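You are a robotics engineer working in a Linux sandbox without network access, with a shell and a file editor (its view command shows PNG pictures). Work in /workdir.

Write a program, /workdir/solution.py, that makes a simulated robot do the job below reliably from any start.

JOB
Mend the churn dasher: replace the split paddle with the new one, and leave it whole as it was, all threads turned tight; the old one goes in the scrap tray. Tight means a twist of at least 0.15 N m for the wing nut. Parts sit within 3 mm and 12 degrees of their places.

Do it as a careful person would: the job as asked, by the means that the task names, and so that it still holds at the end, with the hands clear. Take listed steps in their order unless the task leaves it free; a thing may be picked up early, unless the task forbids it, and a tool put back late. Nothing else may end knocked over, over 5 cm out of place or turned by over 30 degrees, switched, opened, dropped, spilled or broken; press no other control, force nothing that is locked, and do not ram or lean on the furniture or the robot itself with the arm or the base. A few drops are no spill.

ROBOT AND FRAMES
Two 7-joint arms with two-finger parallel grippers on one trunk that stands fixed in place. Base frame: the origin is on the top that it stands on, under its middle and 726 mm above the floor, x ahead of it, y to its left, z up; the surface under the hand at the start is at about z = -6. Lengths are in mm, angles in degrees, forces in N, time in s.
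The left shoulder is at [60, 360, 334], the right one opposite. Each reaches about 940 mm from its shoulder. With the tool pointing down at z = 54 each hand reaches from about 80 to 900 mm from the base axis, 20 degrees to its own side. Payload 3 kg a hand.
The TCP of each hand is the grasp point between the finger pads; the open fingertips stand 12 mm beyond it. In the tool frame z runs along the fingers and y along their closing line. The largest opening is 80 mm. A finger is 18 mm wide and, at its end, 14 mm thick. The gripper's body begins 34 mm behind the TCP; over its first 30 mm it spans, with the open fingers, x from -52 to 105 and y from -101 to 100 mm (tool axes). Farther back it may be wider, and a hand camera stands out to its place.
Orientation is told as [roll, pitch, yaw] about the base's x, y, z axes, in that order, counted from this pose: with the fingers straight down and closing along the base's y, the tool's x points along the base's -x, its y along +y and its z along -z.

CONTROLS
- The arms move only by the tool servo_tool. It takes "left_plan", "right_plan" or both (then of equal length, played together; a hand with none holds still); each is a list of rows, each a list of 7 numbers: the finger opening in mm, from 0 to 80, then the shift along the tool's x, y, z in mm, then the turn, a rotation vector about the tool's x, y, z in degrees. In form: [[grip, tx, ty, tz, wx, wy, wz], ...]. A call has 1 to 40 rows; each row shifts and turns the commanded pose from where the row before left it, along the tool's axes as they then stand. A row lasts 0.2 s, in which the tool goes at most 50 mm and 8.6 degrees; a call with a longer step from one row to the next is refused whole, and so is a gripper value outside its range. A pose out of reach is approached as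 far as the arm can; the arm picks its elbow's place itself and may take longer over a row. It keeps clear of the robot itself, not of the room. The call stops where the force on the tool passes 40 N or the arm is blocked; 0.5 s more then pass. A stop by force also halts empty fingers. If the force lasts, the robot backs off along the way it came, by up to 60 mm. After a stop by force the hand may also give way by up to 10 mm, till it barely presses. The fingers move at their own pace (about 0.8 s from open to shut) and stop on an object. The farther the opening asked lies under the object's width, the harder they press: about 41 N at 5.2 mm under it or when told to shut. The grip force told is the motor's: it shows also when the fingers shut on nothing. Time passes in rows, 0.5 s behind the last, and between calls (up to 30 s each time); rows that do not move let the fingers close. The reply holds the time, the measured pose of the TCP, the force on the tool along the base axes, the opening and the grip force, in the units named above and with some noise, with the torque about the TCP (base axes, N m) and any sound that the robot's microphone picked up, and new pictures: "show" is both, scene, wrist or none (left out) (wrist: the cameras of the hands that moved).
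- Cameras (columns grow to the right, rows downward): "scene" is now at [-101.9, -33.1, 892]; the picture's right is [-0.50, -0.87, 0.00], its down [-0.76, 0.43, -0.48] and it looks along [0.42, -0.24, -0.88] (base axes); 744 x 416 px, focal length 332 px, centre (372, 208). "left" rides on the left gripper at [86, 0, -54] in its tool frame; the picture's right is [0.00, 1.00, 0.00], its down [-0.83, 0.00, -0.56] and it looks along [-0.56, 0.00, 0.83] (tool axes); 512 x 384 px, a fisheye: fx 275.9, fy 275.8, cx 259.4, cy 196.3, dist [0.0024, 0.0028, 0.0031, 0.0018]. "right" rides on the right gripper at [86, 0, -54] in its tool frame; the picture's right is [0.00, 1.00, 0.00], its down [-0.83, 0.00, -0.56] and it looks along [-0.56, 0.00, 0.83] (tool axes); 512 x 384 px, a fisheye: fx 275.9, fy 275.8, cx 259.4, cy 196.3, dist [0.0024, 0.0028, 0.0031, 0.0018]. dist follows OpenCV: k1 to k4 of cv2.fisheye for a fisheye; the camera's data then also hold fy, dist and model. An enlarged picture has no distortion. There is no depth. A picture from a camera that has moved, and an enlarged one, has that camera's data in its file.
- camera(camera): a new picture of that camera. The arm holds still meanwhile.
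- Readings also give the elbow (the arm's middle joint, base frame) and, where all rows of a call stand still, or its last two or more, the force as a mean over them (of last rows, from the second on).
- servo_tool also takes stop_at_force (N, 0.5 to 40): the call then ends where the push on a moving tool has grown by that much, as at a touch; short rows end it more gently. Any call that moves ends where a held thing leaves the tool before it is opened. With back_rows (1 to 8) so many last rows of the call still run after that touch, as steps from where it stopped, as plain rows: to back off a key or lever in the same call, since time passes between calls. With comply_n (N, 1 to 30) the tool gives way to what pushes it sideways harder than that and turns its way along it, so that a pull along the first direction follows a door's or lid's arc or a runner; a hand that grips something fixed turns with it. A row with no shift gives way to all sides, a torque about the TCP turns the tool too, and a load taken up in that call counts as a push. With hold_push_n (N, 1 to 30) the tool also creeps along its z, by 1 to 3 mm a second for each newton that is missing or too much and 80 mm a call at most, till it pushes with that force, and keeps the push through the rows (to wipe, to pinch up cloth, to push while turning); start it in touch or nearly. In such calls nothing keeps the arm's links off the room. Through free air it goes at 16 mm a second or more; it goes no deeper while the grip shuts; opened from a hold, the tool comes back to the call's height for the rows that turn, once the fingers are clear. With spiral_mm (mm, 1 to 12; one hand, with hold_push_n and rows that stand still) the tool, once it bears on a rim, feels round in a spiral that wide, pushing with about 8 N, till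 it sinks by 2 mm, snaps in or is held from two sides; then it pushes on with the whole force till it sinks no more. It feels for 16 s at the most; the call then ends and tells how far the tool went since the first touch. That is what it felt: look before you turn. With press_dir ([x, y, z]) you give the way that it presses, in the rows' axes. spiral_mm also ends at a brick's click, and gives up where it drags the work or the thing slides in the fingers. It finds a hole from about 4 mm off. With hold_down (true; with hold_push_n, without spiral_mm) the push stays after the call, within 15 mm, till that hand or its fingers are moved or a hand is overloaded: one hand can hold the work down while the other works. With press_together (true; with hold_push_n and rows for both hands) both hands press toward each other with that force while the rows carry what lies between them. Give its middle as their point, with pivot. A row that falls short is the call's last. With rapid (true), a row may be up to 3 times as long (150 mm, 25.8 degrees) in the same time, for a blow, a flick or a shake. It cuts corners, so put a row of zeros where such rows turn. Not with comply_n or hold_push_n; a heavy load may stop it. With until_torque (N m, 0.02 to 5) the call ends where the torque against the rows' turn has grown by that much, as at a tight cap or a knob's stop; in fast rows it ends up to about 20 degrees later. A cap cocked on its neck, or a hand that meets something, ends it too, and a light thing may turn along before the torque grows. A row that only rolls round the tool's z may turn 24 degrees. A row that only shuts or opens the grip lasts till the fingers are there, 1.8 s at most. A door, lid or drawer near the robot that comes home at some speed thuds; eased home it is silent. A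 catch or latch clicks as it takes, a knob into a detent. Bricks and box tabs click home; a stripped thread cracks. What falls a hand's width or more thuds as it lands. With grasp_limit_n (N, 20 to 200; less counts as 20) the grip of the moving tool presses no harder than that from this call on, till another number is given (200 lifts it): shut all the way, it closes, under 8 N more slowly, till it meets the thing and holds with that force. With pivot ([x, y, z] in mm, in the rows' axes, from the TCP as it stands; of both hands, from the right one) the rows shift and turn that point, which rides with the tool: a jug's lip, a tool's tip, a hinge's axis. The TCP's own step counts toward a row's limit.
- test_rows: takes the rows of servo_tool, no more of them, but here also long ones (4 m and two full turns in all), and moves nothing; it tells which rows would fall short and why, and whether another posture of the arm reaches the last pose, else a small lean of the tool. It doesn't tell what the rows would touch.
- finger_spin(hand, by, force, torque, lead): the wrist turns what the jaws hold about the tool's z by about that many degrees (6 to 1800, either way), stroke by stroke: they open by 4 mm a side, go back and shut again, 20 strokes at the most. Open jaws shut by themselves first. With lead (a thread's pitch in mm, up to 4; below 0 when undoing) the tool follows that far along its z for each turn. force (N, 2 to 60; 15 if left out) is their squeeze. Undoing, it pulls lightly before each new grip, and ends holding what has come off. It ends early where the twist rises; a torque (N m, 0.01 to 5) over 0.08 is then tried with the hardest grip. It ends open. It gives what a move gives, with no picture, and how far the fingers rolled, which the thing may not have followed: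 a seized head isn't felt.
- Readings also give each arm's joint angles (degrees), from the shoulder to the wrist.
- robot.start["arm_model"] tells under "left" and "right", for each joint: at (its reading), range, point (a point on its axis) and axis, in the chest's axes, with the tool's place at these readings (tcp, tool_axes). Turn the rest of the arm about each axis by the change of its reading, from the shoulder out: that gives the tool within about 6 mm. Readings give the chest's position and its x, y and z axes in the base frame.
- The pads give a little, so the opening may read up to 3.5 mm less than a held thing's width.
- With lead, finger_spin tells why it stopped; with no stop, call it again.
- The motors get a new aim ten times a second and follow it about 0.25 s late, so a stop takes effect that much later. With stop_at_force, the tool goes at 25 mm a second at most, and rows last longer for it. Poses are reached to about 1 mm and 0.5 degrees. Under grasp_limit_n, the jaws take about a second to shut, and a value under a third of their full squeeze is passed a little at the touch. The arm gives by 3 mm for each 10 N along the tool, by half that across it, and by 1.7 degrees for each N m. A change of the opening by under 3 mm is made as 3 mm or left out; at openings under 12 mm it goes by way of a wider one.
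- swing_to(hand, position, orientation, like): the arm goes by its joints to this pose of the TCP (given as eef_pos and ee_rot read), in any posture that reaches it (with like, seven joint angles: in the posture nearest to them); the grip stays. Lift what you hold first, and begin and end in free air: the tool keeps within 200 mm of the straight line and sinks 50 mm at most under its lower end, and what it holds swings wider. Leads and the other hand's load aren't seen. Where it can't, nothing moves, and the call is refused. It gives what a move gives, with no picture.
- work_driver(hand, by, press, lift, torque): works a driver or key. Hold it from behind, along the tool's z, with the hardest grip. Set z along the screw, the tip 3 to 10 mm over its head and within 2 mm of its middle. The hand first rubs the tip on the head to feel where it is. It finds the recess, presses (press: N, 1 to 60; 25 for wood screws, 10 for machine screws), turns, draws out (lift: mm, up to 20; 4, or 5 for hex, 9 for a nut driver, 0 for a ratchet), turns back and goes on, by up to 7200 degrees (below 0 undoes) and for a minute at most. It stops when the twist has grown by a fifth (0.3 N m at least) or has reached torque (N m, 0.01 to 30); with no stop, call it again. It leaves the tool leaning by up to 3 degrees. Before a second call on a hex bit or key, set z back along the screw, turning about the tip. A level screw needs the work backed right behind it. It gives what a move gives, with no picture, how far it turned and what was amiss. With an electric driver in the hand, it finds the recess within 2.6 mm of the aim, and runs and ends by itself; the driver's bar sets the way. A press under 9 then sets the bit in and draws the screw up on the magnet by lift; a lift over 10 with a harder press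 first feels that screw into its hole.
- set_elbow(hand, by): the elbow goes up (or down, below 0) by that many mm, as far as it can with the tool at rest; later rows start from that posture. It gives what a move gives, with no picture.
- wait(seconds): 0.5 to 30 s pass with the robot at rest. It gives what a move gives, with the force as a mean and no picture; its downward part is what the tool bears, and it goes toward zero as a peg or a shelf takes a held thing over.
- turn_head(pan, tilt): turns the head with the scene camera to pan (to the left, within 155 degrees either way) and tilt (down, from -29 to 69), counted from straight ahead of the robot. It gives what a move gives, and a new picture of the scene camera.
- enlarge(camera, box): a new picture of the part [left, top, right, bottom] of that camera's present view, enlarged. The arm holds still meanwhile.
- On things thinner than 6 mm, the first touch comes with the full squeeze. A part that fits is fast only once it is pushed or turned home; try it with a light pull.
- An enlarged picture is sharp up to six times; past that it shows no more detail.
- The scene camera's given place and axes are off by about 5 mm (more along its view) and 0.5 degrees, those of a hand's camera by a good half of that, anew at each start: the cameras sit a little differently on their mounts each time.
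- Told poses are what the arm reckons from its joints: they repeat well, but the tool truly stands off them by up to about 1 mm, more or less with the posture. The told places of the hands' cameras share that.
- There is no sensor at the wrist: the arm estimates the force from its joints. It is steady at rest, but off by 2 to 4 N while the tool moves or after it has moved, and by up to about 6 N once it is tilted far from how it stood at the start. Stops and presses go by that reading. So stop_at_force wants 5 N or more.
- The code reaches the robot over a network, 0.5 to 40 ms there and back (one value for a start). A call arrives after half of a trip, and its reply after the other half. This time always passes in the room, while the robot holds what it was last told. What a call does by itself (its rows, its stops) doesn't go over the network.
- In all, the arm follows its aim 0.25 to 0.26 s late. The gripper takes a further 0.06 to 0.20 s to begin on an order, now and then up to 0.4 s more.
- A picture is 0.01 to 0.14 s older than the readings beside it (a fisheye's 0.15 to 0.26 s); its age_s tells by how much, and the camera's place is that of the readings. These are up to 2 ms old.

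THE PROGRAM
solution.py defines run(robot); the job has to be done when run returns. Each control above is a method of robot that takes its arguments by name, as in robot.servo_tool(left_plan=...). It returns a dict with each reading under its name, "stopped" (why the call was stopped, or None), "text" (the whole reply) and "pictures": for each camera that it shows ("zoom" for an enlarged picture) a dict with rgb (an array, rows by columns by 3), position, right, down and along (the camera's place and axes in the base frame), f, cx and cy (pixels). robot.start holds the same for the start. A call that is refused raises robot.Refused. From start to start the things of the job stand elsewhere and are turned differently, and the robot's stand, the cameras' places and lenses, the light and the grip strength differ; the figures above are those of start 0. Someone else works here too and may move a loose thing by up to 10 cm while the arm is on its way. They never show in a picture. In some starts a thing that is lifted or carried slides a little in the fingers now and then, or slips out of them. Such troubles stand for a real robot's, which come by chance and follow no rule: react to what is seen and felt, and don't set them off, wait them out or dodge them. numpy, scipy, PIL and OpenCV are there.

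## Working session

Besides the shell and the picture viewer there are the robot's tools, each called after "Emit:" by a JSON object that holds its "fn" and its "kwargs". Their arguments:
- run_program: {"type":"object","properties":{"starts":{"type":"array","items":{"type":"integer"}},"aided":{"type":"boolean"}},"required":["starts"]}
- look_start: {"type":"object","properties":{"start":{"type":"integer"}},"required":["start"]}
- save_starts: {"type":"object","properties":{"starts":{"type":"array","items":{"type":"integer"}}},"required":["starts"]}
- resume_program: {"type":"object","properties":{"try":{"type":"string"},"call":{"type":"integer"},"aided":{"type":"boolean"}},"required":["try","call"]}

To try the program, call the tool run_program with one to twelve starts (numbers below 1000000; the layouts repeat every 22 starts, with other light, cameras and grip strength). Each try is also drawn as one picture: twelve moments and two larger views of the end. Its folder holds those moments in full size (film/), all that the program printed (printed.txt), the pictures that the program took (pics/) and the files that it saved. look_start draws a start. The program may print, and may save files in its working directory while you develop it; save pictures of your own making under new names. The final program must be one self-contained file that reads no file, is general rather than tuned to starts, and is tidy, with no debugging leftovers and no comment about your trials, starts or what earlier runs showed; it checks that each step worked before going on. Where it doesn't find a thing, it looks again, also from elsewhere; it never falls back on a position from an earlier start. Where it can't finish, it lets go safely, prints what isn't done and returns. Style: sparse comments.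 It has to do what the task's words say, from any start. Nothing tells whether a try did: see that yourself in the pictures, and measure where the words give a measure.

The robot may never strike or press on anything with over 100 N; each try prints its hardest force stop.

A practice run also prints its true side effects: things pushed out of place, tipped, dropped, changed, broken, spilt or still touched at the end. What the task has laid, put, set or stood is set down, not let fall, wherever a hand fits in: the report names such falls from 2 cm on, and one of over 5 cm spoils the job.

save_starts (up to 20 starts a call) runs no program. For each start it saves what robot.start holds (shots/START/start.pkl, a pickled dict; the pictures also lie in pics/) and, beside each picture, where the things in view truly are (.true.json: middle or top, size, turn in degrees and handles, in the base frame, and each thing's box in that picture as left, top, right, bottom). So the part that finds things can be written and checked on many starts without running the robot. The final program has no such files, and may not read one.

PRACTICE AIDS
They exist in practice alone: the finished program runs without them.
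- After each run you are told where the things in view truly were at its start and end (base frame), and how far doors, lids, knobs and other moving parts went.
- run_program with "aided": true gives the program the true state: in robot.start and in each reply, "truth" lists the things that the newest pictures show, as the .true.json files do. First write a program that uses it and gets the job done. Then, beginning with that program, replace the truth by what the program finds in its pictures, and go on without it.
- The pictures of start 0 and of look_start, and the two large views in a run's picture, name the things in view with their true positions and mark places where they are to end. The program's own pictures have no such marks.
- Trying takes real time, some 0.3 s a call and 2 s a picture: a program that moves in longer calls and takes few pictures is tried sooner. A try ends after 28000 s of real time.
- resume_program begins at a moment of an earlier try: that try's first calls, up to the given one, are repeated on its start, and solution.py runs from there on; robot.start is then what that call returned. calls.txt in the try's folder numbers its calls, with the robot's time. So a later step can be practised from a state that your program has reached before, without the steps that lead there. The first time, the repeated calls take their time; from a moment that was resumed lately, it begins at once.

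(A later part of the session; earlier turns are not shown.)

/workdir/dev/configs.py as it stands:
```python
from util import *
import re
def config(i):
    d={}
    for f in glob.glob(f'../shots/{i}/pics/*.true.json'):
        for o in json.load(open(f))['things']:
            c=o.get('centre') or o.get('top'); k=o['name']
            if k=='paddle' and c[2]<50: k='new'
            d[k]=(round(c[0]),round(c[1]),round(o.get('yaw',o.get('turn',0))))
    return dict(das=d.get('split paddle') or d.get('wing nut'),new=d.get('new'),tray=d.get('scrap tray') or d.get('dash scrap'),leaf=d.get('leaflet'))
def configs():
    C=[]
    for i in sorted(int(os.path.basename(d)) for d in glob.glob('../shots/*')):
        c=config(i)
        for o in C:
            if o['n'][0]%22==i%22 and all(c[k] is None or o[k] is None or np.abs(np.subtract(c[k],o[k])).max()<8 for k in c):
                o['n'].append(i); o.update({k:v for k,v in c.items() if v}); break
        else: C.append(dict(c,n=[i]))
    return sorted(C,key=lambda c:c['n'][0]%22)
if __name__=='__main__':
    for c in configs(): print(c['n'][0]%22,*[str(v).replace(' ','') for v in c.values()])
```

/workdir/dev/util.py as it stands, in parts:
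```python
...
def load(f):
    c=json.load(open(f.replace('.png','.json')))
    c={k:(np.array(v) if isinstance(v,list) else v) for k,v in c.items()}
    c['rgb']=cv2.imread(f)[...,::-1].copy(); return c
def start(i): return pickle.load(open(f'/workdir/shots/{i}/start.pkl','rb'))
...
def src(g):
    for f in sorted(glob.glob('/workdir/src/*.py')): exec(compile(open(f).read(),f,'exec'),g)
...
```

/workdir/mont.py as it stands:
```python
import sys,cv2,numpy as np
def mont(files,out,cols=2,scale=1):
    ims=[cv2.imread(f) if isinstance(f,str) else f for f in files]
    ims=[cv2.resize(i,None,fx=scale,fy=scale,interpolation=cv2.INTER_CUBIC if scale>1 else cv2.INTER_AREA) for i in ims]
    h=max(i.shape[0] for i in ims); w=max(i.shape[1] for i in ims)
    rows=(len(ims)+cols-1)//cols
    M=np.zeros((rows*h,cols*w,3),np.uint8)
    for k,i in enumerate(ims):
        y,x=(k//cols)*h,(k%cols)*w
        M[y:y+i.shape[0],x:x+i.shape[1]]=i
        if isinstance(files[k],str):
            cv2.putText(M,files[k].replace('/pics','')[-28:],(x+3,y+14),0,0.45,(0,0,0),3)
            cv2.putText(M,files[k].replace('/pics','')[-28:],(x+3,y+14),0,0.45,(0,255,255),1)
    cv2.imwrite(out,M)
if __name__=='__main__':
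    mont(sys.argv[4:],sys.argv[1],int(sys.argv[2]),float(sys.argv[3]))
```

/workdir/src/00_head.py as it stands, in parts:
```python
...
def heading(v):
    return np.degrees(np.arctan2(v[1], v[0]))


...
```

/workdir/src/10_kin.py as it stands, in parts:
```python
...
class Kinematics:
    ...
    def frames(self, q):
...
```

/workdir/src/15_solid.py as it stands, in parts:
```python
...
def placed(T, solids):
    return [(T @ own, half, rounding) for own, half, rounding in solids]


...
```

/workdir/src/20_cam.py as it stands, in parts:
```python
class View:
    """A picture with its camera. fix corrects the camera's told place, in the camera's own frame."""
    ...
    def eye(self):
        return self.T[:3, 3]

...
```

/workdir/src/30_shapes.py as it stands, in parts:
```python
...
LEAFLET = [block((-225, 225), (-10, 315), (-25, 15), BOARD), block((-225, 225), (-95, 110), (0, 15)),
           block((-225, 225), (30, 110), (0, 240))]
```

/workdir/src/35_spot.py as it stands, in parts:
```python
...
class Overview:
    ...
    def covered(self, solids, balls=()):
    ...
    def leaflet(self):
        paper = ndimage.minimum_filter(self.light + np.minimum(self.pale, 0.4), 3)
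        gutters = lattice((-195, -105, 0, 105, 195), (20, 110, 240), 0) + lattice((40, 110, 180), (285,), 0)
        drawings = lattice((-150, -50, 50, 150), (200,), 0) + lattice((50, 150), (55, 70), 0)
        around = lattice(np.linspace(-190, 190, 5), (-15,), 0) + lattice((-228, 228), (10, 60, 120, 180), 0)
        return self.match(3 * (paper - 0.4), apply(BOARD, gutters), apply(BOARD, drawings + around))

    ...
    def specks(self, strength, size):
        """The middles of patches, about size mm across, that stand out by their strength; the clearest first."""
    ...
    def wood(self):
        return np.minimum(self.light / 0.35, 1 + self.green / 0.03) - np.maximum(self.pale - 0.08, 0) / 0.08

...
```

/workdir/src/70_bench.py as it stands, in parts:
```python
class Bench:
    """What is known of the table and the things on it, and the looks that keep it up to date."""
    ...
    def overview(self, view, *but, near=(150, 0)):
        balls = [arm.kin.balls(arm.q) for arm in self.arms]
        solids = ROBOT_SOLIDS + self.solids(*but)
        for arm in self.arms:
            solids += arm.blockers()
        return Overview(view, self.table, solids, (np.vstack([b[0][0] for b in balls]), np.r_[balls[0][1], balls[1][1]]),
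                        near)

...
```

```bash
cd /workdir && cat src/00_head.py src/10_kin.py src/50_arm.py src/60_room.py
```

```text
"""Mend the churn dasher: strip the shaft, scrap the split paddle, rebuild with the new one."""
import warnings
from collections import namedtuple
from contextlib import contextmanager, suppress
from itertools import cycle, product

import cv2
import numpy as np
from scipy import ndimage
from scipy.spatial.transform import Rotation

X, Y, Z = np.eye(3)
DOWN = np.diag([-1.0, 1.0, -1.0])
REST = (24, -15, 0, 50, 0, 110, 0)  # joint angles that lift an arm out of the head camera's way
TIP = 182.5  # height of the shaft's tip over the table
PITCH = 1.0
GRIP = 30
TIGHT = 0.15
DRAG = 4  # degrees that the nut takes the upper paddle along as it comes tight
GOOD_FIT = 0.4
PANS = (0, 60, -60, 140, -140)


class Trouble(Exception):
    """The job cannot be finished."""


class Setback(Exception):
    """A step went wrong and can be tried again after a fresh look."""

    def __init__(self, reason, dropped=None):
        super().__init__(reason)
        self.dropped = dropped


def turn(axis, degrees):
    return Rotation.from_rotvec(np.radians(degrees) * np.asarray(axis, float)).as_matrix()


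def frame(p=(0, 0, 0), R=np.eye(3)):
    T = np.eye(4)
    T[:3, :3], T[:3, 3] = R, p
    return T


def inverse(T):
    return frame(-T[:3, :3].T @ T[:3, 3], T[:3, :3].T)


def apply(T, points):
    return np.asarray(points, float) @ T[:3, :3].T + T[:3, 3]


def shifted(T, by):
    return frame(T[:3, 3] + by, T[:3, :3])


def rotvec(R):
    return Rotation.from_matrix(R).as_rotvec(degrees=True)


def heading(v):
    return np.degrees(np.arctan2(v[1], v[0]))


def wrap(angle, period=360):
    return (angle + period / 2) % period - period / 2


def unit(v):
    return v / np.maximum(np.linalg.norm(v, axis=-1, keepdims=True), 1e-9)


def norm(v):
    return np.linalg.norm(v, axis=-1)


def aim(yaw, lean):
    """Tool axes with the camera toward the heading yaw, and the fingers leaning that way."""
    return turn(Z, yaw + 180) @ turn(Y, lean) @ DOWN


# Balls that cover each link of the right arm, the tool last: x, y, z, radius. The left arm is its mirror image.
LINK_BALLS = [
    [(0, -75, 0, 58), (0, -25, 0, 62), (0, -35, -65, 60), (0, 0, -130, 62), (0, 0, -180, 62)],
    [(0, 0, 25, 62), (0, 0, 75, 58), (0, -68, 43, 60), (0, -130, 0, 62), (0, -180, 0, 60)],
    [(0, 0, -100, 60), (25, 10, -55, 62), (82, 60, 0, 55), (82, 20, 0, 56)],
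    [(0, 0, 20, 56), (0, 0, 60, 55), (-50, 45, 15, 62), (-82, 95, 0, 60)],
    [(0, 0, -235, 60), (0, 25, -190, 56), (0, 58, -192, 32), (0, 68, -145, 40), (0, 86, -100, 36), (0, 90, -55, 42),
     (0, 78, 0, 56), (0, 45, 0, 55)],
    [(0, 0, 5, 52), (45, 5, 0, 55), (88, 35, 0, 52), (88, -15, 0, 52)],
    [(0, 0, -135, 50), (0, -65, -125, 30), (0, -92, -108, 14)]
    + [(0, y, -76, r) for y, r in ((-78, 26), (-42, 29), (0, 34), (42, 29), (78, 26))]
    + [(0, y, -51, 21) for y in range(-84, 85, 24)]
    + [(-34, 0, -63, 23), (92, 0, -63, 20), (68, 0, -76, 12), (46, 0, -86, 12)],
]
LINKS = [(0, 0, 0), (0, 0, -90), (0, 316, 90), (82.5, 0, 90), (-82.5, 384, -90), (0, 0, 90), (88, 0, 90)]
SPARE = np.array([13, 10, 14, 13, 11, 8, 7])  # nearer to a joint's limit than this, a swing may end in another posture


def angle_about(axis, a, b):
    return np.degrees(np.arctan2((np.cross(a, b) * axis).sum(-1), (a * b).sum(-1)))


class Kinematics:
    """Forward and closed-form inverse kinematics of one arm, in the joint angles that it reports."""

    def __init__(self, start, hand):
        model = start["arm_model"][hand]
        self.low, self.high = np.array(model["range"]).T
        self.shoulder = np.add(start["chest position"], model["point"][0])
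        side = np.sign(model["axis"][0][2])
        self.sign = np.array([side, 1, side, -1, side, -1, side])
        self.offset = np.array([0, 0, 0, 0, 0, 180, 0])
        self.covers = [np.multiply(balls, (1, 1, side, 1) if link % 2 else (1, side, 1, 1))
                       for link, balls in enumerate(LINK_BALLS)]

    def frames(self, q):
        angles = np.radians(np.atleast_2d(q) * self.sign + self.offset)
        T, out = frame(self.shoulder), []
        for (a, d, twist), angle in zip(LINKS, angles.T):
            c, s = np.cos(angle), np.sin(angle)
            ct, st = np.cos(np.radians(twist)), np.sin(np.radians(twist))
            step = np.zeros((len(angle), 4, 4))
            step[:, :3, 0] = np.c_[c, s * ct, s * st]
            step[:, :3, 1] = np.c_[-s, c * ct, c * st]
            step[:, :3, 2] = 0, -st, ct
            step[:, :, 3] = a, -d * st, d * ct, 1
            T = T @ step
            out.append(T)
        out[-1] = T @ frame((0, 0, 207), np.diag([-1, -1, 1]))
        return out

    def postures(self, T):
        """An even sample of all the joint sets that give the tool pose T."""
        grid = np.meshgrid(np.arange(self.low[6], self.high[6], 0.5), (1, -1), (1, -1))
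        q7, wrist_flip, shoulder_flip = (g.reshape(-1, 1) for g in grid)
        a7 = np.radians(q7 * self.sign[6])
        z7 = T[:3, 2]
        x6 = -np.cos(a7) * T[:3, 0] + np.sin(a7) * T[:3, 1]
        z6 = np.cross(z7, x6)
        reach = T[:3, 3] - 207 * z7 - 88 * x6 - self.shoulder
        span = norm(reach)[:, None]
        u = reach / span
        upper, fore = np.hypot(316, 82.5), np.hypot(384, 82.5)
        with np.errstate(invalid="ignore", divide="ignore"):
            at_wrist = np.arccos((span**2 + fore**2 - upper**2) / (2 * span * fore)) + np.arctan2(82.5, 384)
            at_shoulder = np.arccos((span**2 + upper**2 - fore**2) / (2 * span * upper)) + np.arctan2(82.5, 316)
            flat = u - z6 * (u * z6).sum(1, keepdims=True)
            swing = wrist_flip * np.arccos(np.cos(at_wrist) / norm(flat)[:, None])
        z5 = np.cos(swing) * unit(flat) + np.sin(swing) * np.cross(z6, unit(flat))
        out = unit(u * np.cos(at_wrist) - z5)
        z3 = u * np.cos(at_shoulder) + out * np.sin(at_shoulder)
        z4 = np.cross(u, out)
        z2 = shoulder_flip * unit(np.cross(Z, z3))
        angles = np.c_[angle_about(Z, Y, z2), angle_about(z2, Z, z3), angle_about(z3, z2, -z4),
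                       angle_about(z4, z3, z5), angle_about(z5, z4, z6), angle_about(z6, -z5, z7), np.degrees(a7)]
        middle = (self.low + self.high) / 2
        q = middle + wrap((angles - self.offset) * self.sign - middle)
        q = q[self.slack(q) > 5]
        return q[np.unique(np.round(q / (35, 5, 35, 15, 20, 20, 20)), axis=0, return_index=True)[1]]

    def slack(self, q):
        return np.minimum(q - self.low, self.high - q).min(-1)

    def easy(self, q):
        return ((q > self.low + SPARE) & (q < self.high - SPARE)).all(-1)

    def follow(self, q, T):
        """Moves each posture in q to the nearby pose T by the least joint motion; also tells the miss."""
        q = np.array(q, float, ndmin=2)
        for _ in range(8):
            F = np.stack(self.frames(q), 1)
            tool = F[:, -1]
            twist = Rotation.from_matrix(T[:3, :3] @ tool[:, :3, :3].transpose(0, 2, 1)).as_rotvec()
            error = np.c_[(T[:3, 3] - tool[:, :3, 3]) / 300, twist]
            if np.abs(error).max() < 2e-3:
                break
            axes = F[:, :, :3, 2] * self.sign[:, None]
            J = np.concatenate([np.cross(axes, tool[:, None, :3, 3] - F[:, :, :3, 3]) / 300, axes], 2)
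            for _ in range(2):
                step = (J @ np.linalg.solve(J.transpose(0, 2, 1) @ J + 1e-3 * np.eye(6), error[..., None]))[..., 0]
                J[np.where(step > 0, q >= self.high, q <= self.low)] = 0
            step /= np.maximum(1, np.abs(step).max(1, keepdims=True) / 0.4)
            q = np.clip(q + np.degrees(step), self.low, self.high)
        return q, 300 * np.abs(error).max(1)

    def balls(self, q, extra=()):
        """Centres (postures x balls x 3), radii and link numbers; extra balls ride on the tool."""
        centres, radii, links = [], [], []
        for link, (F, balls) in enumerate(zip(self.frames(q), self.covers)):
            balls = np.array([*balls, *extra]) if link == 6 else balls
            centres.append(balls[:, :3] @ F[:, :3, :3].transpose(0, 2, 1) + F[:, None, :3, 3])
            radii.append(balls[:, 3])
            links += [link] * len(balls)
        return np.concatenate(centres, 1), np.concatenate(radii), np.array(links)




def row(step):
    return (*step[:3, 3], *rotvec(step[:3, :3]))


class Camera:
    def __init__(self, robot, name):
        self.robot, self.name, self.fix = robot, name, np.eye(4)
        self.lens = View(robot.start["pictures"][name])

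    def view(self):
        return View(self.robot.camera(camera=self.name)["pictures"][self.name], self.fix)

    def zoom(self, points, border):
        """An enlarged picture of the points, with so many mm around them."""
        pixels = self.lens.pixels(points)
        pad = border * self.lens.f[0] / norm(np.mean(points, 0) - self.lens.eye)
        side = min(np.ptp(pixels, axis=0).max() + 2 * pad, self.lens.size[1])
        corner = np.clip((pixels.min(0) + pixels.max(0) - side) / 2, 0, self.lens.size - side)
        box = [int(v) for v in (*corner, *(corner + side))]
        return View(self.robot.enlarge(camera=self.name, box=box)["pictures"]["zoom"], self.fix)


class Arm(Camera):
    """One arm with its gripper and hand camera. A held part is load, at the pose held in the tool's frame."""

    def __init__(self, robot, name):
        super().__init__(robot, name)
        self.kin = Kinematics(robot.start, name)
        self.mount = inverse(self.told_pose(robot.start)) @ self.lens.T
        self.rest, self.opening, self.load, self.held, self.calibrated = np.array(REST, float), 80, None, None, False
        self.read(robot.start)
        self.grasp, self.goal, self.shunned = None, self.q, []

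    def told_pose(self, reply):
        R = Rotation.from_euler("xyz", reply[self.name + "_ee_rot"], degrees=True).as_matrix()
        return frame(reply[self.name + "_eef_pos"], R @ DOWN)

    def read(self, reply):
        """Takes over the readings and tells why the call stopped, if it did."""
        self.T = self.told_pose(reply)
        self.lens.T = self.T @ self.mount
        self.q, self.force, self.moment, self.width = (
            np.array(reply[f"{self.name}_{key}"]) for key in ("joint angles", "force", "moment", "grip_width"))
        if self.load and (self.width < 3 or "left the tool" in reply["text"]):
            self.lose("slipped out of the fingers")
        if "out of reach" in reply["text"]:
            raise Setback(f"the {self.name} arm fell short")
        return reply["stopped"]

    def rows(self, steps, **options):
        plan = [[float(v) for v in (self.opening, *step)] for step in steps]
        for first in range(0, len(plan), 40):
            stopped = self.read(self.robot.servo_tool(**{self.name + "_plan": plan[first:first + 40]}, **options))
            if stopped:
                return stopped

    def go(self, T, pace=25.0, **options):
        """Moves straight to the pose T, by pace mm a row."""
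        step = inverse(self.T) @ T
        shift, twist = step[:3, 3], rotvec(step[:3, :3])
        count = int(max(norm(shift) / pace, norm(twist) / 6)) + 1
        return self.rows([(*(turn(twist, -i / count) @ shift / count), *(twist / count)) for i in range(count)],
                         **options)

    def expect(self, T, stopped):
        if stopped or norm(self.T[:3, 3] - T[:3, 3]) > 25:
            raise Setback(f"the {self.name} arm was stopped on its way")

    def move(self, T):
        self.expect(T, self.go(T))

    def feel(self, T, pace=5.0, force=9):
        """Moves toward the pose T; true if something touched first."""
        return bool(self.go(T, pace, stop_at_force=force))

    def roll(self, angle, pace=23.0, **options):
        """Rolls the tool, which points down, anticlockwise as seen from above."""
        count = int(abs(angle) / pace) + 1
        return self.rows([(0, 0, 0, 0, 0, -angle / count)] * count, **options)

    def wind(self, pivot, angle, **options):
        """Turns the tool about an upright thread through the pivot."""
        count = int(abs(angle) / 8) + 1
        step = inverse(self.T) @ moved(self.T, pivot, np.r_[PITCH / 360 * Z, Z] * angle / count)
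        return self.rows([row(step)] * count, **options)

    def grip(self, opening, force=GRIP):
        self.opening = opening
        self.rows([np.zeros(6)], grasp_limit_n=force)

    def hold(self, part, grasp):
        self.load, self.grasp, self.held, part.pose = part, grasp, inverse(grasp.T), None

    def lose(self, how):
        part, self.load = self.load, None
        part.lose(self.T)
        raise Setback(f"the {part.name} {how}", part)

    def swing(self, q, space):
        """Goes to the posture q by the joints or, where that is refused, along the same line by the tool."""
        poses = self.kin.frames(np.linspace(self.q, q, int(np.abs(q - self.q).sum() / 3) + 2))[-1]
        with warnings.catch_warnings(action="ignore"):
            angles = Rotation.from_matrix(poses[-1, :3, :3] @ DOWN).as_euler("xyz", degrees=True)
        try:
            stopped = self.read(self.robot.swing_to(hand=self.name, position=poses[-1, :3, 3].tolist(),
                                                    orientation=angles.tolist(), like=q.tolist()))
        except self.robot.Refused:
            space.confirm(poses, self.width)
            stopped = self.rows([row(inverse(a) @ b) for a, b in zip(poses, poses[1:])])
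        self.expect(poses[-1], stopped)

    def stray(self, q):
        """How far the arm's links are from where the posture q has them."""
        return norm(np.diff(self.kin.balls([self.q, q])[0], axis=0)).max()

    def settle(self):
        self.read(self.robot.wait(seconds=0.5))

    def twist(self):
        """The torque on the tool about the upright, as the mean of several readings."""
        return np.mean([self.robot.wait(seconds=0.5)[self.name + "_moment"][2] for _ in range(5)])

    def view(self):
        self.settle()
        return super().view()

    def zoom(self, points, border):
        self.settle()
        return super().zoom(points, border)

    def calibrate(self):
        """Finds where the hand camera truly sits from its picture of the fingers."""
        self.grip(50)
        fingers = finger_shape(50)
        view = self.zoom(apply(self.T, fingers.points), 6)
        fingers = finger_shape(self.width)
        seen, score = fit(view, fingers, self.T, freedom(8 * np.eye(3), [unit(self.T[:3, 3] - view.eye)]))
        log("calibrate", self.name, score, seen[:3, 3] - self.T[:3, 3])
        if score > 0.55:
            self.fix, self.calibrated = inverse(view.T) @ self.T @ inverse(seen) @ view.T, True

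    def blockers(self):
        load = placed(self.held, self.load.shape.solids) if self.load else []
        return placed(self.T, hand_solids(self.width) + load)


ROBOT_SOLIDS = [
    drum(53, (-10, 50)), drum(36, (0, 92)), block((-95, 74), (-26, 26), (90, 108)),
    drum(22, (100, 125), frame(-65 * X)), drum(25, (0, 800), frame((-2, 0, 100), turn(Y, -11.2))),
    *[block((-100, 167), (y - 114, y + 114), (-10, 147)) for y in (360, -360)],
]
HEAD = block((-230, -70), (-80, 80), (820, 960))
WORK_MARGINS = np.array([0, 10, 25, 25, 18, 10, 10])
TRAVEL_MARGINS = np.array([0, 12, 35, 35, 30, 28, 22])
SWEEP = np.array([3, 3, 3, 2, 2, 1, 1])  # how much room a turn of each joint takes


def finger_balls(opening):
    tips = [(x, y, z, 4.5) for x in (4.5, -4.5) for y in (4.5, 10) for z in (7.5, -1)]
    return [(x, side * (opening / 2 + y), z, r) for side in (1, -1)
            for x, y, z, r in tips + [(0, 14, -12, 10), (0, 18, -26, 12)]]


def load_balls(part, held):
    return [(*point, 2) for point in apply(held, part.shape.points[::12])]


def ball_gaps(centres, radii, others, other_radii):
    """For each ball of each posture, the gap to the nearest of the other balls."""
    squares = (centres**2).sum(-1)[..., None] - 2 * centres @ others.swapaxes(-1, -2) + (others**2).sum(-1)[..., None, :]
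    return (np.sqrt(np.maximum(squares, 0)) - other_radii).min(-1) - radii


def squeeze_cost(room):
    """The price of having so little room beyond a margin, or of cutting into it."""
    return 20 / (np.maximum(room, 0) + 10) + (room < 0) * (3 - room / 3)


class Space:
    """What one arm has to keep clear of, and the ways that it can take."""

    def __init__(self, arm, solids, outskirts, other_balls):
        self.arm, self.kin, self.solids = arm, arm.kin, [*solids, *ROBOT_SOLIDS, HEAD]
        self.outskirts, self.other_balls = outskirts, other_balls

    def gaps(self, centres, radii, berth=0):
        return np.minimum(distance(centres, self.solids) - radii, ball_gaps(centres, radii + berth, *self.other_balls))

    def clearance(self, q, extra=(), last_link=6):
        """The gap around each ball of each posture, and the balls' links."""
        centres, radii, links = self.kin.balls(q, extra)
        keep, base = (links > 0) & (links <= last_link), links <= 1
        gaps, hand = self.gaps(centres[:, keep], radii[keep]), keep & (links >= 5)
        own = ball_gaps(centres[:, hand], radii[hand], centres[:, base], radii[base])
        afield = distance(centres[:, hand], self.outskirts) - radii[hand]
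        gaps[:, hand[keep]] = np.min([gaps[:, hand[keep]], own, afield], axis=0)
        return gaps, links[keep]

    def room(self, q, last_link=5):
        gaps, links = self.clearance(q, (), last_link)
        return (gaps - WORK_MARGINS[links] - 99 * (gaps < 0)).min(1)

    def hand_cost(self, poses, opening, leeway):
        """The price of having the hand at these poses, or None if it does not fit."""
        balls = np.array([*self.kin.covers[-1], *finger_balls(opening)])
        gaps = self.gaps(np.array([apply(T, balls[:, :3]) for T in poses]), balls[:, 3], 13).min(0) + leeway
        body, fingers = (part.min() for part in np.split(gaps, [len(LINK_BALLS[-1])]))
        return squeeze_cost(2.2 * (body - 3)) if body > -1.5 and fingers > 0.5 else None

    def postures(self, poses, opening, first=None, leeway=0):
        """The postures at the first pose from which the arm can follow the others, with their costs."""
        base = self.hand_cost(poses, opening, leeway)
        if base is None:
            return np.zeros((0, 7)), np.zeros(0)
        q = first = self.kin.postures(poses[0]) if first is None else first
        cost = np.zeros(len(q))
        for T in poses:
            if len(q):
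                before, (q, miss) = q, self.kin.follow(q, T)
                room, slack = self.room(q) + 2 * leeway, self.kin.slack(q)
                good = (miss < 1) & (room > -16)
                strain = squeeze_cost(room) + 24 / (slack + 3) + (np.abs(q - before)[:, :6].max(1) / 25) ** 2
                first, q, cost = first[good], q[good], np.maximum(cost, base + strain)[good]
        return first, cost + 3 * ~self.kin.easy(first)

    def confirm(self, poses, opening):
        """Makes sure that the arm, as it stands now, can follow the poses."""
        if not len(self.postures(poses, opening, self.arm.q[None], 2.5)[0]):
            raise Setback(f"the {self.arm.name} arm has no room to go on from here")


def stops(a, b):
    """Postures on the swing from a to b, near enough for the arm to keep to it: nearer with the upper arm far down."""
    pace = 45 if max(abs(a[1]), abs(b[1])) < 52 else 18
    return np.linspace(a, b, int(np.abs(b - a)[:6].max() / pace) + 2)[1:]


class Route:
    """A way between two postures in straight, clear swings. Near its ends it may be as tight as they are."""

    def __init__(self, space, start, goal, extra):
        self.space, self.kin, self.ends, self.extra = space, space.kin, np.array([start, goal]), extra
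        at_ends, links = space.clearance(self.ends, extra)
        self.least, self.margins = np.minimum(at_ends * 0.6, at_ends - 1), TRAVEL_MARGINS[links]

    def free_share(self, a, b):
        q = np.linspace(a, b, int(np.abs(b - a).max() / 1.5) + 2)
        away = np.abs(q[:, None] - self.ends).max(2, keepdims=True)
        needed = np.minimum(self.margins, (self.least + np.maximum(away - 8, 0)).min(1))
        free = len(q)
        for stride in (7, 1):
            some = slice(0, free + 1, stride)
            blocked = (self.space.clearance(q[some], self.extra)[0] < needed[some]).any(1)
            if blocked.any():
                free = blocked.argmax() * stride
        return free / len(q)

    def clear(self, a, b):
        return self.free_share(a, b) == 1

    def plain(self):
        """The straight swing, or one between the lifted ends, if that is clear."""
        if self.clear(*self.ends):
            return list(self.ends)
        tools = self.kin.frames(self.ends)[-1]
        for top in tools[:, 2, 3].max() + np.array([0, 50, 120, 220]):
            vias = [self.kin.follow(q, shifted(T, (top - T[2, 3]) * Z))[0][0] for q, T in zip(self.ends, tools)]
            path = [self.ends[0], *vias, self.ends[1]]
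            if self.kin.easy(np.array(vias)).all() and all(map(self.clear, path, path[1:])):
                return path

    def explore(self):
        """Grows a tree of swings from each end until the two meet."""
        def grow(tree, toward):
            branch = min(tree, key=lambda branch: np.abs(branch[-1] - toward) @ SWEEP)
            share = self.free_share(branch[-1], toward)
            step = (toward - branch[-1]) * (1 if share == 1 else 0.7 * share)
            if share == 1 or np.abs(step).max() > 6:
                tree.append(branch + [branch[-1] + step])
            return share == 1

        rng = np.random.default_rng(len(self.space.arm.shunned))
        trees = [[[q]] for q in self.ends]
        for attempt in range(900):
            one, other = trees[attempt % 2], trees[1 - attempt % 2]
            q = rng.normal(one[rng.integers(len(one))][-1], min(20 + attempt / 5, 50))
            q = np.clip(q, self.kin.low + SPARE, self.kin.high - SPARE)
            if self.kin.frames(q)[-1][0, 2, 3] > 200:
                grow(one, q)
                if grow(other, one[-1][-1]):
                    return trees[0][-1] + trees[1][-1][-2::-1]
            self.margins = self.margins * 0.9993
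        raise Setback(f"the {self.space.arm.name} arm finds no clear way")

    def postures(self):
        path = self.plain() or self.explore()
        for _ in range(4):
            points = [a + share * (b - a) for a, b in zip(path, path[1:]) for share in (0, 0.4, 0.7)] + path[-1:]
            here, path = len(points) - 1, points[-1:]
            while here:
                here = next((i for i in range(here) if self.clear(points[here], points[i])), here - 1)
                path.append(points[here])
        return [q for a, b in zip(path, path[1:]) for q in stops(a, b)]
```

```bash
cd /workdir && cat dev/util.py; cat dev/t53.py; ls runs/068_start1013/pics | head -30; head -30 runs/068_start1013/log.txt; head -20 runs/068_start1013/calls.txt; cat src/25_fit.py
```

```text
import json,pickle,glob,os,sys,time
import numpy as np,cv2
sys.path.insert(0,'/workdir')
from mont import mont
def load(f):
    c=json.load(open(f.replace('.png','.json')))
    c={k:(np.array(v) if isinstance(v,list) else v) for k,v in c.items()}
    c['rgb']=cv2.imread(f)[...,::-1].copy(); return c
def start(i): return pickle.load(open(f'/workdir/shots/{i}/start.pkl','rb'))
def truth(i):
    t=json.load(open(f'/workdir/shots/{i}/pics/000_scene.true.json'))['things']
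    d={o['name']:o for o in t}; d['new']=t[0]; return d
def src(g):
    for f in sorted(glob.glob('/workdir/src/*.py')): exec(compile(open(f).read(),f,'exec'),g)
np.set_printoptions(suppress=True,linewidth=200)
def overlay(g,view,items,im=None):
    im=np.uint8(view.rgb[...,::-1]).copy() if im is None else im
    for it in items:
        shape,T=it[:2]
        p,_=shape.seen(view,T,it[2] if len(it)>2 else ())
        for u in view.pixels(g['apply'](T,p)): cv2.circle(im,tuple(int(round(x*8)) for x in u),7,(0,0,255),-1,cv2.LINE_AA,3)
    return im
def resid(g,view,shape,T,blockers=(),width=3):
    p,t=shape.seen(view,T,blockers); px=view.pixels(g['apply'](T,p)); n=g['unit'](view.pixels(g['apply'](T,p+.1*t))-px)[:,::-1]*(1,-1)
    _,c,e=g['edge_profiles'](view,px,n,3*width,.5); tr=c*np.exp(-.5*(e/width)**2)
    return p,px,n,tr.max(1),e[np.arange(len(p)),tr.argmax(1)]
def log(*a): print(*[np.round(x,2) if isinstance(x,(float,np.floating,np.ndarray)) else x for x in a])

def state(run,n,g):
    class U(pickle.Unpickler):
        def persistent_load(self,name): return eval(name,g)
    return U(open('/workdir/runs/%s/state%s.pkl'%(run,n),'rb')).load()
from util import *
src(globals())
from configs import configs
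import collections
class R: pass
r=R(); r.start=start(0); b=Bench(r)
for a in b.arms: a.q=a.rest; a.T=a.kin.frames(a.q)[-1][0]
C=configs(); out=collections.defaultdict(list); done=set()
for d in sorted(glob.glob('../runs/*_start*'),reverse=True):
    n=int(d.split('start')[1])
    if n in done or int(d[8:11])<40: continue
    fs=sorted(glob.glob(d+'/pics/*scene.png'))[1:4]
    if len(fs)<3: continue
    done.add(n)
    votes=[b.overview(View(load(f))).wall_votes() for f in fs]
    w=wall_solids(*map(np.concatenate,zip(*votes)))
    key=next((c['n'][0] for c in C if n in c['n']),n%22)
    out[key].append('%d:%s'%(n,'%d/%d'%(apply(w[0][0],-w[0][1]*X)@w[0][0][:3,0]+30,round(heading(w[0][0][:3,0]))) if w else None))
for k in sorted(out,key=lambda k:k%22): print(k,*out[k])
000_left.json
000_left.png
000_right.json
000_right.png
000_scene.json
000_scene.png
006_scene.json
006_scene.png
007_scene.json
007_scene.png
008_scene.json
008_scene.png
009_scene.json
009_scene.png
010_zoom.json
010_zoom.png
011_zoom.json
011_zoom.png
012_zoom.json
012_zoom.png
014_zoom.json
014_zoom.png
015_zoom.json
015_zoom.png
017_zoom.json
017_zoom.png
018_zoom.json
018_zoom.png
020_zoom.json
020_zoom.png
  16.2 #7 survey 0.29 0.9 0.88 0.76 0.6 0.97
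  19.7 #9    truth paddle [47.0, 131.0, 14.0] -125.0; spacer [328.0, 351.0, 119.0] -128.0; paddle [328.0, 351.0, 144.0] -38.0; brass c [328.0, 351.0, 166.0] -128.0; wing nu [328.0, 351.0, 180.0] -128.0; split p [328.0, 351.0, 94.0] -128.0; dash sc None -122.0;
  19.7 #9 dasher [ 40.99 123.1    0.  ] 0.22
  19.7 #10    truth paddle [47.0, 131.0, 14.0] -125.0; spacer [328.0, 351.0, 119.0] -128.0; paddle [328.0, 351.0, 144.0] -38.0; brass c [328.0, 351.0, 166.0] -128.0; wing nu [328.0, 351.0, 180.0] -128.0; split p [328.0, 351.0, 94.0] -128.0; dash sc None -122.0;
  19.7 #10 dasher [333.79 658.44   0.  ] 0.16
  19.7 #11    truth paddle [47.0, 131.0, 14.0] -125.0; spacer [328.0, 351.0, 119.0] -128.0; paddle [328.0, 351.0, 144.0] -38.0; brass c [328.0, 351.0, 166.0] -128.0; wing nu [328.0, 351.0, 180.0] -128.0; split p [328.0, 351.0, 94.0] -128.0; dash sc None -122.0;
  19.7 #11 dasher [385.46 656.97  -0.  ] 0.14
  19.7 #12    truth paddle [47.0, 131.0, 14.0] -125.0; spacer [328.0, 351.0, 119.0] -128.0; paddle [328.0, 351.0, 144.0] -38.0; brass c [328.0, 351.0, 166.0] -128.0; wing nu [328.0, 351.0, 180.0] -128.0; split p [328.0, 351.0, 94.0] -128.0; dash sc None -122.0;
  19.7 #12 dasher [525.46 500.01   0.  ] 0.12
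  19.7 #13    truth paddle [47.0, 131.0, 14.0] -125.0; spacer [328.0, 351.0, 119.0] -128.0; paddle [328.0, 351.0, 144.0] -38.0; brass c [328.0, 351.0, 166.0] -128.0; wing nu [328.0, 351.0, 180.0] -128.0; split p [328.0, 351.0, 94.0] -128.0; dash sc None -122.0;
  19.7 #13 dasher [211.86 227.84   0.  ] 0.17
  19.7 #14    truth paddle [47.0, 131.0, 14.0] -125.0; spacer [328.0, 351.0, 119.0] -128.0; paddle [328.0, 351.0, 144.0] -38.0; brass c [328.0, 351.0, 166.0] -128.0; wing nu [328.0, 351.0, 180.0] -128.0; split p [328.0, 351.0, 94.0] -128.0; dash sc None -122.0;
  19.7 #14 dasher [561.68 471.51   0.  ] 0.11
  19.7 #15    truth paddle [47.0, 131.0, 14.0] -125.0; spacer [328.0, 351.0, 119.0] -128.0; paddle [328.0, 351.0, 144.0] -38.0; brass c [328.0, 351.0, 166.0] -128.0; wing nu [328.0, 351.0, 180.0] -128.0; split p [328.0, 351.0, 94.0] -128.0; dash sc None -122.0;
  19.7 #15 dasher [468.6  588.39   0.  ] 0.1
  19.7 #16    truth paddle [47.0, 131.0, 14.0] -125.0; spacer [328.0, 351.0, 119.0] -128.0; paddle [328.0, 351.0, 144.0] -38.0; brass c [328.0, 351.0, 166.0] -128.0; wing nu [328.0, 351.0, 180.0] -128.0; split p [328.0, 351.0, 94.0] -128.0; dash sc None -122.0;
  19.7 #16 dasher [277.46 531.03   0.  ] 0.13
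  47.7 #18    truth paddle [47.0, 131.0, 14.0] -125.0; spacer [328.0, 351.0, 119.0] -128.0; paddle [328.0, 351.0, 144.0] -38.0; brass c [328.0, 351.0, 166.0] -128.0; wing nu [328.0, 351.0, 180.0] -128.0; split p [328.0, 351.0, 94.0] -128.0; dash sc None -122.0;
  47.7 #18 dasher [ 35.29 133.15   0.  ] 0.21
  47.7 #19    truth paddle [47.0, 131.0, 14.0] -125.0; spacer [328.0, 351.0, 119.0] -128.0; paddle [328.0, 351.0, 144.0] -38.0; brass c [328.0, 351.0, 166.0] -128.0; wing nu [328.0, 351.0, 180.0] -128.0; split p [328.0, 351.0, 94.0] -128.0; dash sc None -122.0;
  47.7 #19 dasher [520.37 510.71   0.  ] 0.12
  47.7 #20    truth paddle [47.0, 131.0, 14.0] -125.0; spacer [328.0, 351.0, 119.0] -128.0; paddle [328.0, 351.0, 144.0] -38.0; brass c [328.0, 351.0, 166.0] -128.0; wing nu [328.0, 351.0, 180.0] -128.0; split p [328.0, 351.0, 94.0] -128.0; dash sc None -122.0;
  47.7 #20 dasher [-687.79  734.33    0.  ] 0.54
  57.9 #22    truth paddle [47.0, 131.0, 14.0] -125.0; spacer [328.0, 351.0, 119.0] -128.0; paddle [328.0, 351.0, 144.0] -38.0; brass c [328.0, 351.0, 166.0] -128.0; wing nu [328.0, 351.0, 180.0] -128.0; split p [328.0, 351.0, 94.0] -128.0; dash sc None -122.0;
  57.9 #22 spot new paddle scene [ 52.58 132.09   0.  ] [0. 0. 1.] 0.9
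  62.9 #25    truth paddle [47.0, 131.0, 14.0] -125.0; spacer [328.0, 351.0, 119.0] -128.0; paddle [328.0, 351.0, 144.0] -38.0; brass c [328.0, 351.0, 166.0] -128.0; wing nu [328.0, 351.0, 180.0] -128.0; split p [328.0, 351.0, 94.0] -128.0; dash sc None -122.0;
  62.9 #25 calibrate left 0.88 [ 0.51 -3.24 -0.68]
  64.9 #26 swing left [ 19.2  -20.96 -14.58  49.5   -4.45 107.29   0.54] 1.3 2.71 [ 17.9 -20.7 -14.1  49.3  -3.8 107.3   0.2]
  66.1 #27 swing left [ 17.31 -26.62 -30.66  48.49 -10.1  104.88   1.67] 0.7 1.95 [ 16.9 -26.3 -30.9  48.2  -9.4 105.2   1.4]
  67.2 #28 swing left [ 15.41 -32.28 -46.73  47.49 -15.74 102.47   2.81] 3.04 5.82 [ 13.4 -31.4 -47.8  47.8 -12.7 102.1   2. ]
1 2.1 s swing_to
2 4.0 s swing_to
3 5.6 s swing_to
4 7.3 s swing_to
5 9.3 s turn_head
6 13.3 s turn_head
7 16.2 s turn_head
8 19.7 s turn_head
9 20.2 s enlarge
10 23.0 s enlarge
11 26.4 s enlarge
12 29.9 s enlarge
13 33.1 s enlarge
14 36.2 s enlarge
15 39.3 s enlarge
16 42.8 s enlarge
17 47.7 s turn_head
18 48.1 s enlarge
19 50.7 s enlarge
20 53.4 s enlarge
class Shape:
    """The edges that a thing shows in a picture, and the solids that fill it."""

    def __init__(self, solids=(), spacing=1.5):
        self.solids, self.spacing = list(solids), spacing
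        self.points, self.tangents, self.barrels = np.zeros((0, 3)), np.zeros((0, 3)), []

    def add(self, points, tangents):
        self.points = np.vstack([self.points, points])
        self.tangents = np.vstack([self.tangents, np.broadcast_to(tangents, points.shape)])
        return self

    def path(self, *corners):
        for a, b in zip(np.array(corners[:-1], float), np.array(corners[1:], float)):
            count = max(1, int(norm(b - a) / self.spacing))
            self.add(a + np.outer((np.arange(count) + 1) / (count + 1), b - a), unit(b - a))
        return self

    def circle(self, radius, z, T=np.eye(4)):
        a = np.linspace(0, 2 * np.pi, max(20, int(2 * np.pi * radius / self.spacing)), endpoint=False)
        ring = np.c_[np.cos(a), np.sin(a), 0 * a]
        return self.add(apply(T, radius * ring + z * Z), np.cross(Z, ring) @ T[:3, :3].T)

    def barrel(self, radius, low, high):
        self.barrels.append((np.eye(4), radius, low, high))
        return self

    def join(self, other, T=np.eye(4)):
        self.solids += placed(T, other.solids)
        self.barrels += [(T @ own, *rest) for own, *rest in other.barrels]
        return self.add(apply(T, other.points), other.tangents @ T[:3, :3].T)

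    def seen(self, view, T, blockers=()):
        """The unhidden edge points and their tangents, in the shape's own frame."""
        eye = apply(inverse(T), view.eye)
        outline = Shape(spacing=self.spacing).add(self.points, self.tangents)
        for own, radius, low, high in self.barrels:
            toward = apply(inverse(own), eye) * (1, 1, 0)
            if norm(toward) > 1.5 * radius:
                for side in (1, -1):
                    rim = turn(Z, side * np.degrees(np.arccos(radius / norm(toward)))) @ unit(toward) * radius
                    outline.path(*apply(own, [rim + low * Z, rim + high * Z]))
        rays = unit(eye - outline.points)
        keep = view.inside(view.pixels(apply(T, outline.points)), 4) & (norm(np.cross(rays, outline.tangents)) > 0.3)
        points, tangents = outline.points[keep], outline.tangents[keep]
        probes = points[:, None] + rays[keep, None] * np.geomspace(0.8, 120, 28)[:, None]
        free = distance(probes, self.solids + placed(inverse(T), blockers)).min(1, initial=1) > -0.05
        return points[free], tangents[free]


def edge_profiles(view, pixels, normals, reach, step):
    """Along each normal: the offsets tried, how clear an edge lies at each, and its exact offset."""
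    offsets = np.arange(-np.ceil(reach / step) - 2, np.ceil(reach / step) + 3) * step
    blur = max(0.8, step)
    image = cv2.GaussianBlur(view.rgb, (0, 0), blur)
    line = pixels[:, None] + offsets[:, None] * normals[:, None]
    along = 2 * blur * normals[:, None, ::-1] * (1, -1)
    before, middle, after = (view.sample(line + k * along, image) for k in (-1, 0, 1))
    rise = norm(np.gradient(before + middle + after, axis=1)) * blur / (3 * step)
    skew = norm(after - before) / 4
    left, right = np.roll(rise, 1, 1), np.roll(rise, -1, 1)
    peak = (rise > left) & (rise >= right) & (rise > 1.8 * skew)
    peak[:, [0, -1]] = False
    exact = offsets + step * peak * (right - left) / (2 * np.maximum(2 * rise - left - right, 1e-6))
    return offsets, peak * rise**2 / (rise**2 + 6.0**2), exact


def moved(T, pivot, twist):
    R = turn(twist[3:], 1)
    return frame(pivot + twist[:3] - R @ pivot, R) @ T


def freedom(slides=(), turns=()):
    """The ways in which a fit may move a shape: each vector as long as the search, in mm or degrees."""
    return np.array([np.r_[v, 0, 0, 0] for v in slides] + [np.r_[0, 0, 0, w] for w in turns], float)


def fit(view, shape, T, ways, blockers=(), rough=False):
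    """Lays the shape's edges on the picture's. Returns the pose and the share of edges that match."""
    rng = np.random.default_rng(0)

    def measure():
        world = apply(T, points)
        pivot, pixels = world.mean(0), view.pixels(world)
        normals = unit(view.pixels(apply(T, points + 0.1 * tangents)) - pixels)[:, ::-1] * (1, -1)
        flow = [view.pixels(apply(moved(T, pivot, way / 100), points)) - pixels for way in ways]
        return pivot, pixels, normals, 100 * (np.array(flow) * normals).sum(-1).T

    wander = np.inf
    for _ in range(2 if rough else 4):
        points, tangents = shape.seen(view, T, blockers)
        if len(points) < 16:
            return T, 0.0
        pivot, pixels, normals, J = measure()
        _, effect, modes = np.linalg.svd(J / np.sqrt(len(J)), full_matrices=False)
        extent = np.minimum(1 if wander == np.inf else 0.7, wander / np.maximum(effect, 1e-6))
        modes = modes * extent[:, None]
        gain = J @ modes.T
        width = max(1.0, (effect * extent).max() / 7)
        offsets, clear, _ = edge_profiles(view, pixels, normals, norm(gain).max() * 1.5 + 2 * width, width / 2)
        table = ndimage.grey_dilation(clear, structure=-(np.arange(-3, 4)[None] / 4) ** 2)
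        table[:, [0, -1]] = 0
        trials = rng.uniform(-1, 1, (400 * len(ways), len(ways)))
        for spread in (0.2, 0.1, 0.05, 0.02):
            bins = np.clip(np.rint((trials @ gain.T - offsets[0]) / (width / 2)), 0, len(offsets) - 1).astype(int)
            worth = table[np.arange(len(J)), bins].mean(1) - 0.005 * (trials**2).sum(1)
            best = trials[np.argsort(-worth)[:20]]
            trials = np.vstack([best, np.repeat(best, 20, 0) + rng.normal(0, spread, (400, len(ways)))])
        T = moved(T, pivot, best[0] @ modes @ ways)
        wander = 2.5 * width
        if width == 1.0:
            break
    points, tangents = shape.seen(view, T, blockers)
    if len(points) < 16:
        return T, 0.0
    for width in (2.5, 2.0, 1.5, 1.5):
        pivot, pixels, normals, J = measure()
        _, clear, exact = edge_profiles(view, pixels, normals, 3 * width, 0.5)
        trust = clear * np.exp(-0.5 * (exact / width) ** 2)
        weight, miss = trust.max(1), exact[np.arange(len(J)), trust.argmax(1)]
        change = np.linalg.solve((J.T * weight) @ J + np.eye(len(ways)), J.T @ (weight * miss))
        T = moved(T, pivot, change @ ways)
    return T, float(weight.mean())




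def best_fit(view, shape, starts, ways, blockers=()):
    rough = sorted((fit(view, shape, T, ways, blockers, True) for T in starts), key=lambda found: -found[1])
    return max((fit(view, shape, T, ways * 0.6, blockers) for T, _ in rough[:3]), key=lambda found: found[1])
```

```bash
cd /workdir/dev && cat > t54.py <<'EOF'
from util import *
src(globals())
import re
class R: pass
r=R(); r.start=start(0); b=Bench(r)
for a in b.arms: a.q=a.rest; a.T=a.kin.frames(a.q)[-1][0]
v=View(load('../runs/068_start1013/pics/009_scene.png'))
s=b.overview(v)
w=s.wood()
span=100*v.f[0]/v.eye[2]
st=ndimage.white_tophat(np.maximum(w,0),int(50*span/100))
im=np.uint8(v.rgb[...,::-1]).copy()
for i,p in enumerate(s.specks(w,100)[:12]): cv2.putText(im,str(i),tuple(int(x) for x in p),0,.4,(0,0,255))
g=cv2.cvtColor(np.uint8(np.clip(st-.8,0,2)*127),cv2.COLOR_GRAY2BGR)
cv2.imwrite('/tmp/a.png',cv2.resize(np.vstack([im,g]),None,fx=1.5,fy=1.5))
EOF
python3 t54.py; ls ../runs/068_start1013; cat configs.py
```

```text
calls.txt
film
film.png
fits.pkl
log.txt
pics
printed.txt
solution.py
state50.pkl
from util import *
import re
def config(i):
    d={}
    for f in glob.glob(f'../shots/{i}/pics/*.true.json'):
        for o in json.load(open(f))['things']:
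            c=o.get('centre') or o.get('top'); k=o['name']
            if k=='paddle' and c[2]<50: k='new'
            d[k]=(round(c[0]),round(c[1]),round(o.get('yaw',o.get('turn',0))))
    return dict(das=d.get('split paddle') or d.get('wing nut'),new=d.get('new'),tray=d.get('scrap tray') or d.get('dash scrap'),leaf=d.get('leaflet'))
def configs():
    C=[]
    for i in sorted(int(os.path.basename(d)) for d in glob.glob('../shots/*')):
        c=config(i)
        for o in C:
            if o['n'][0]%22==i%22 and all(c[k] is None or o[k] is None or np.abs(np.subtract(c[k],o[k])).max()<8 for k in c):
                o['n'].append(i); o.update({k:v for k,v in c.items() if v}); break
        else: C.append(dict(c,n=[i]))
    return sorted(C,key=lambda c:c['n'][0]%22)
if __name__=='__main__':
    for c in configs(): print(c['n'][0]%22,*[str(v).replace(' ','') for v in c.values()])
```

View /tmp/a.png

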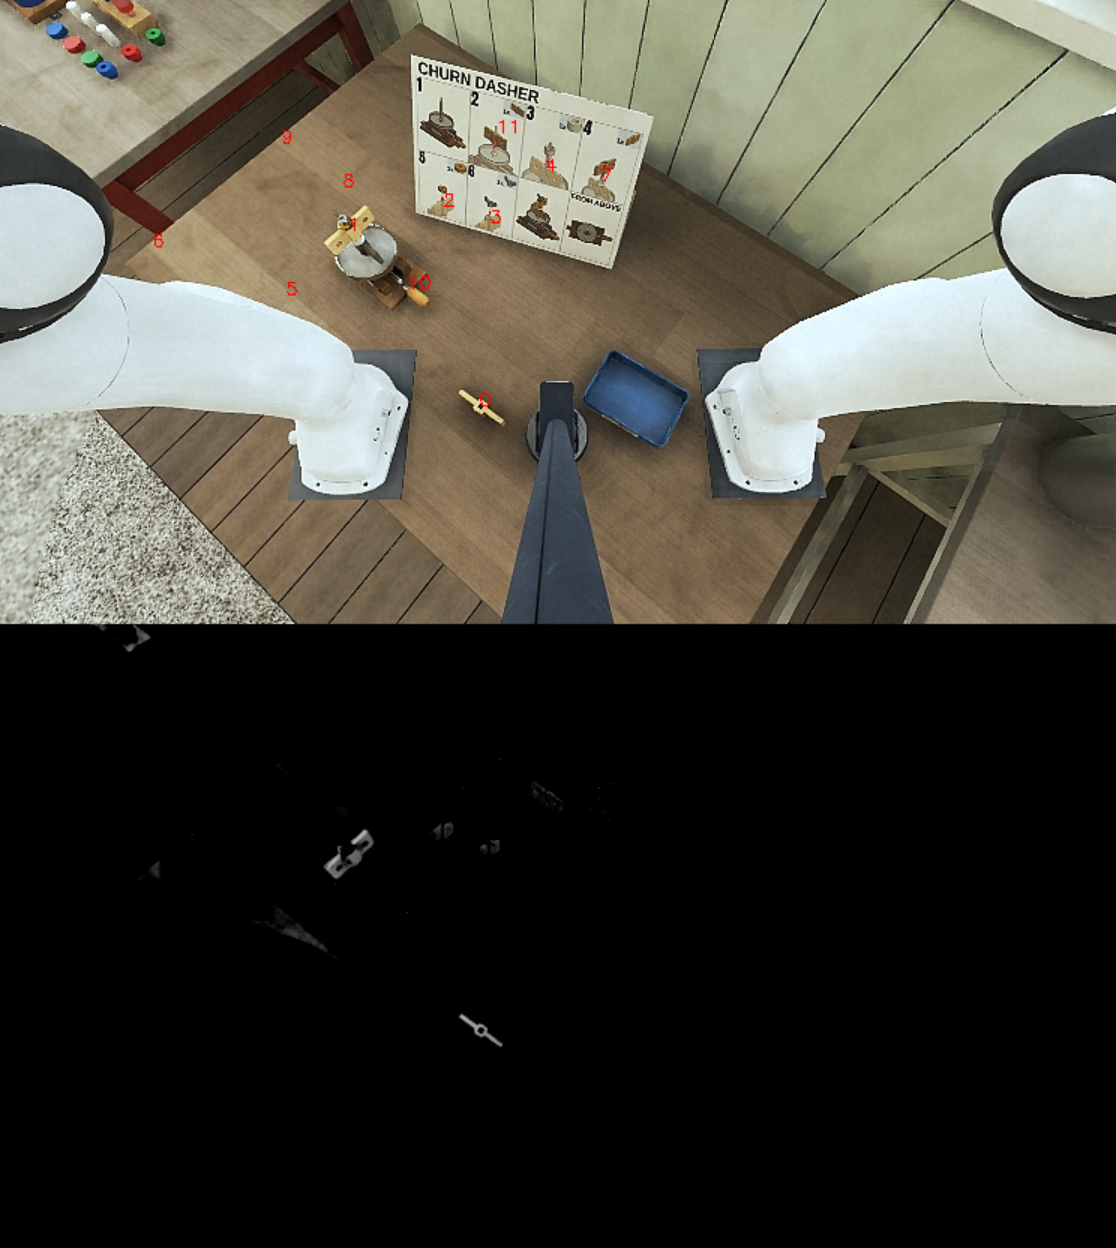

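```bash
cd /workdir/dev && cat > t55.py <<'EOF'
from util import *
src(globals())
class R: pass
r=R(); r.start=start(0); b=Bench(r)
for a in b.arms: a.q=a.rest; a.T=a.kin.frames(a.q)[-1][0]
ims=[]
for n in (6,7,8):
    v=View(load('../runs/068_start1013/pics/%03d_scene.png'%n))
    s=b.overview(v)
    T,sc=s.leaflet()
    print(T[:3,3],heading(T[:3,0]),sc)
    im=np.uint8(v.rgb[...,::-1]).copy()
    c=s.covered(placed(T,LEAFLET))
    im[c,2]=255
    ims.append(im)
cv2.imwrite('/tmp/a.png',np.vstack(ims))
EOF
python3 t55.py; grep -n "LEAFLET\|BOARD" ../src/*.py; grep -h survey ../runs/06*/log.txt | awk '{print $7,$8,$9}' | head -80 | column -c 200
```

```text
[476.82875917  77.5219768    0.        ] -108.30932193372594 0.7641232030259238
[471.45375593  57.2503369    0.        ] -105.27574157644277 0.602339042321084
[482.99821116  65.96254144   0.        ] -106.99193957951482 0.9719860284101395
../src/30_shapes.py:83:BOARD = frame((0, -95, 0), turn(X, 61))
../src/30_shapes.py:84:LEAFLET = [block((-225, 225), (-10, 315), (-25, 15), BOARD), block((-225, 225), (-95, 110), (0, 15)),
../src/35_spot.py:61:        return self.match(3 * (paper - 0.4), apply(BOARD, gutters), apply(BOARD, drawings + around))
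../src/70_bench.py:22:        boards = [solid for T in self.leaflets for solid in placed(T, LEAFLET)]bash: column: command not found
```

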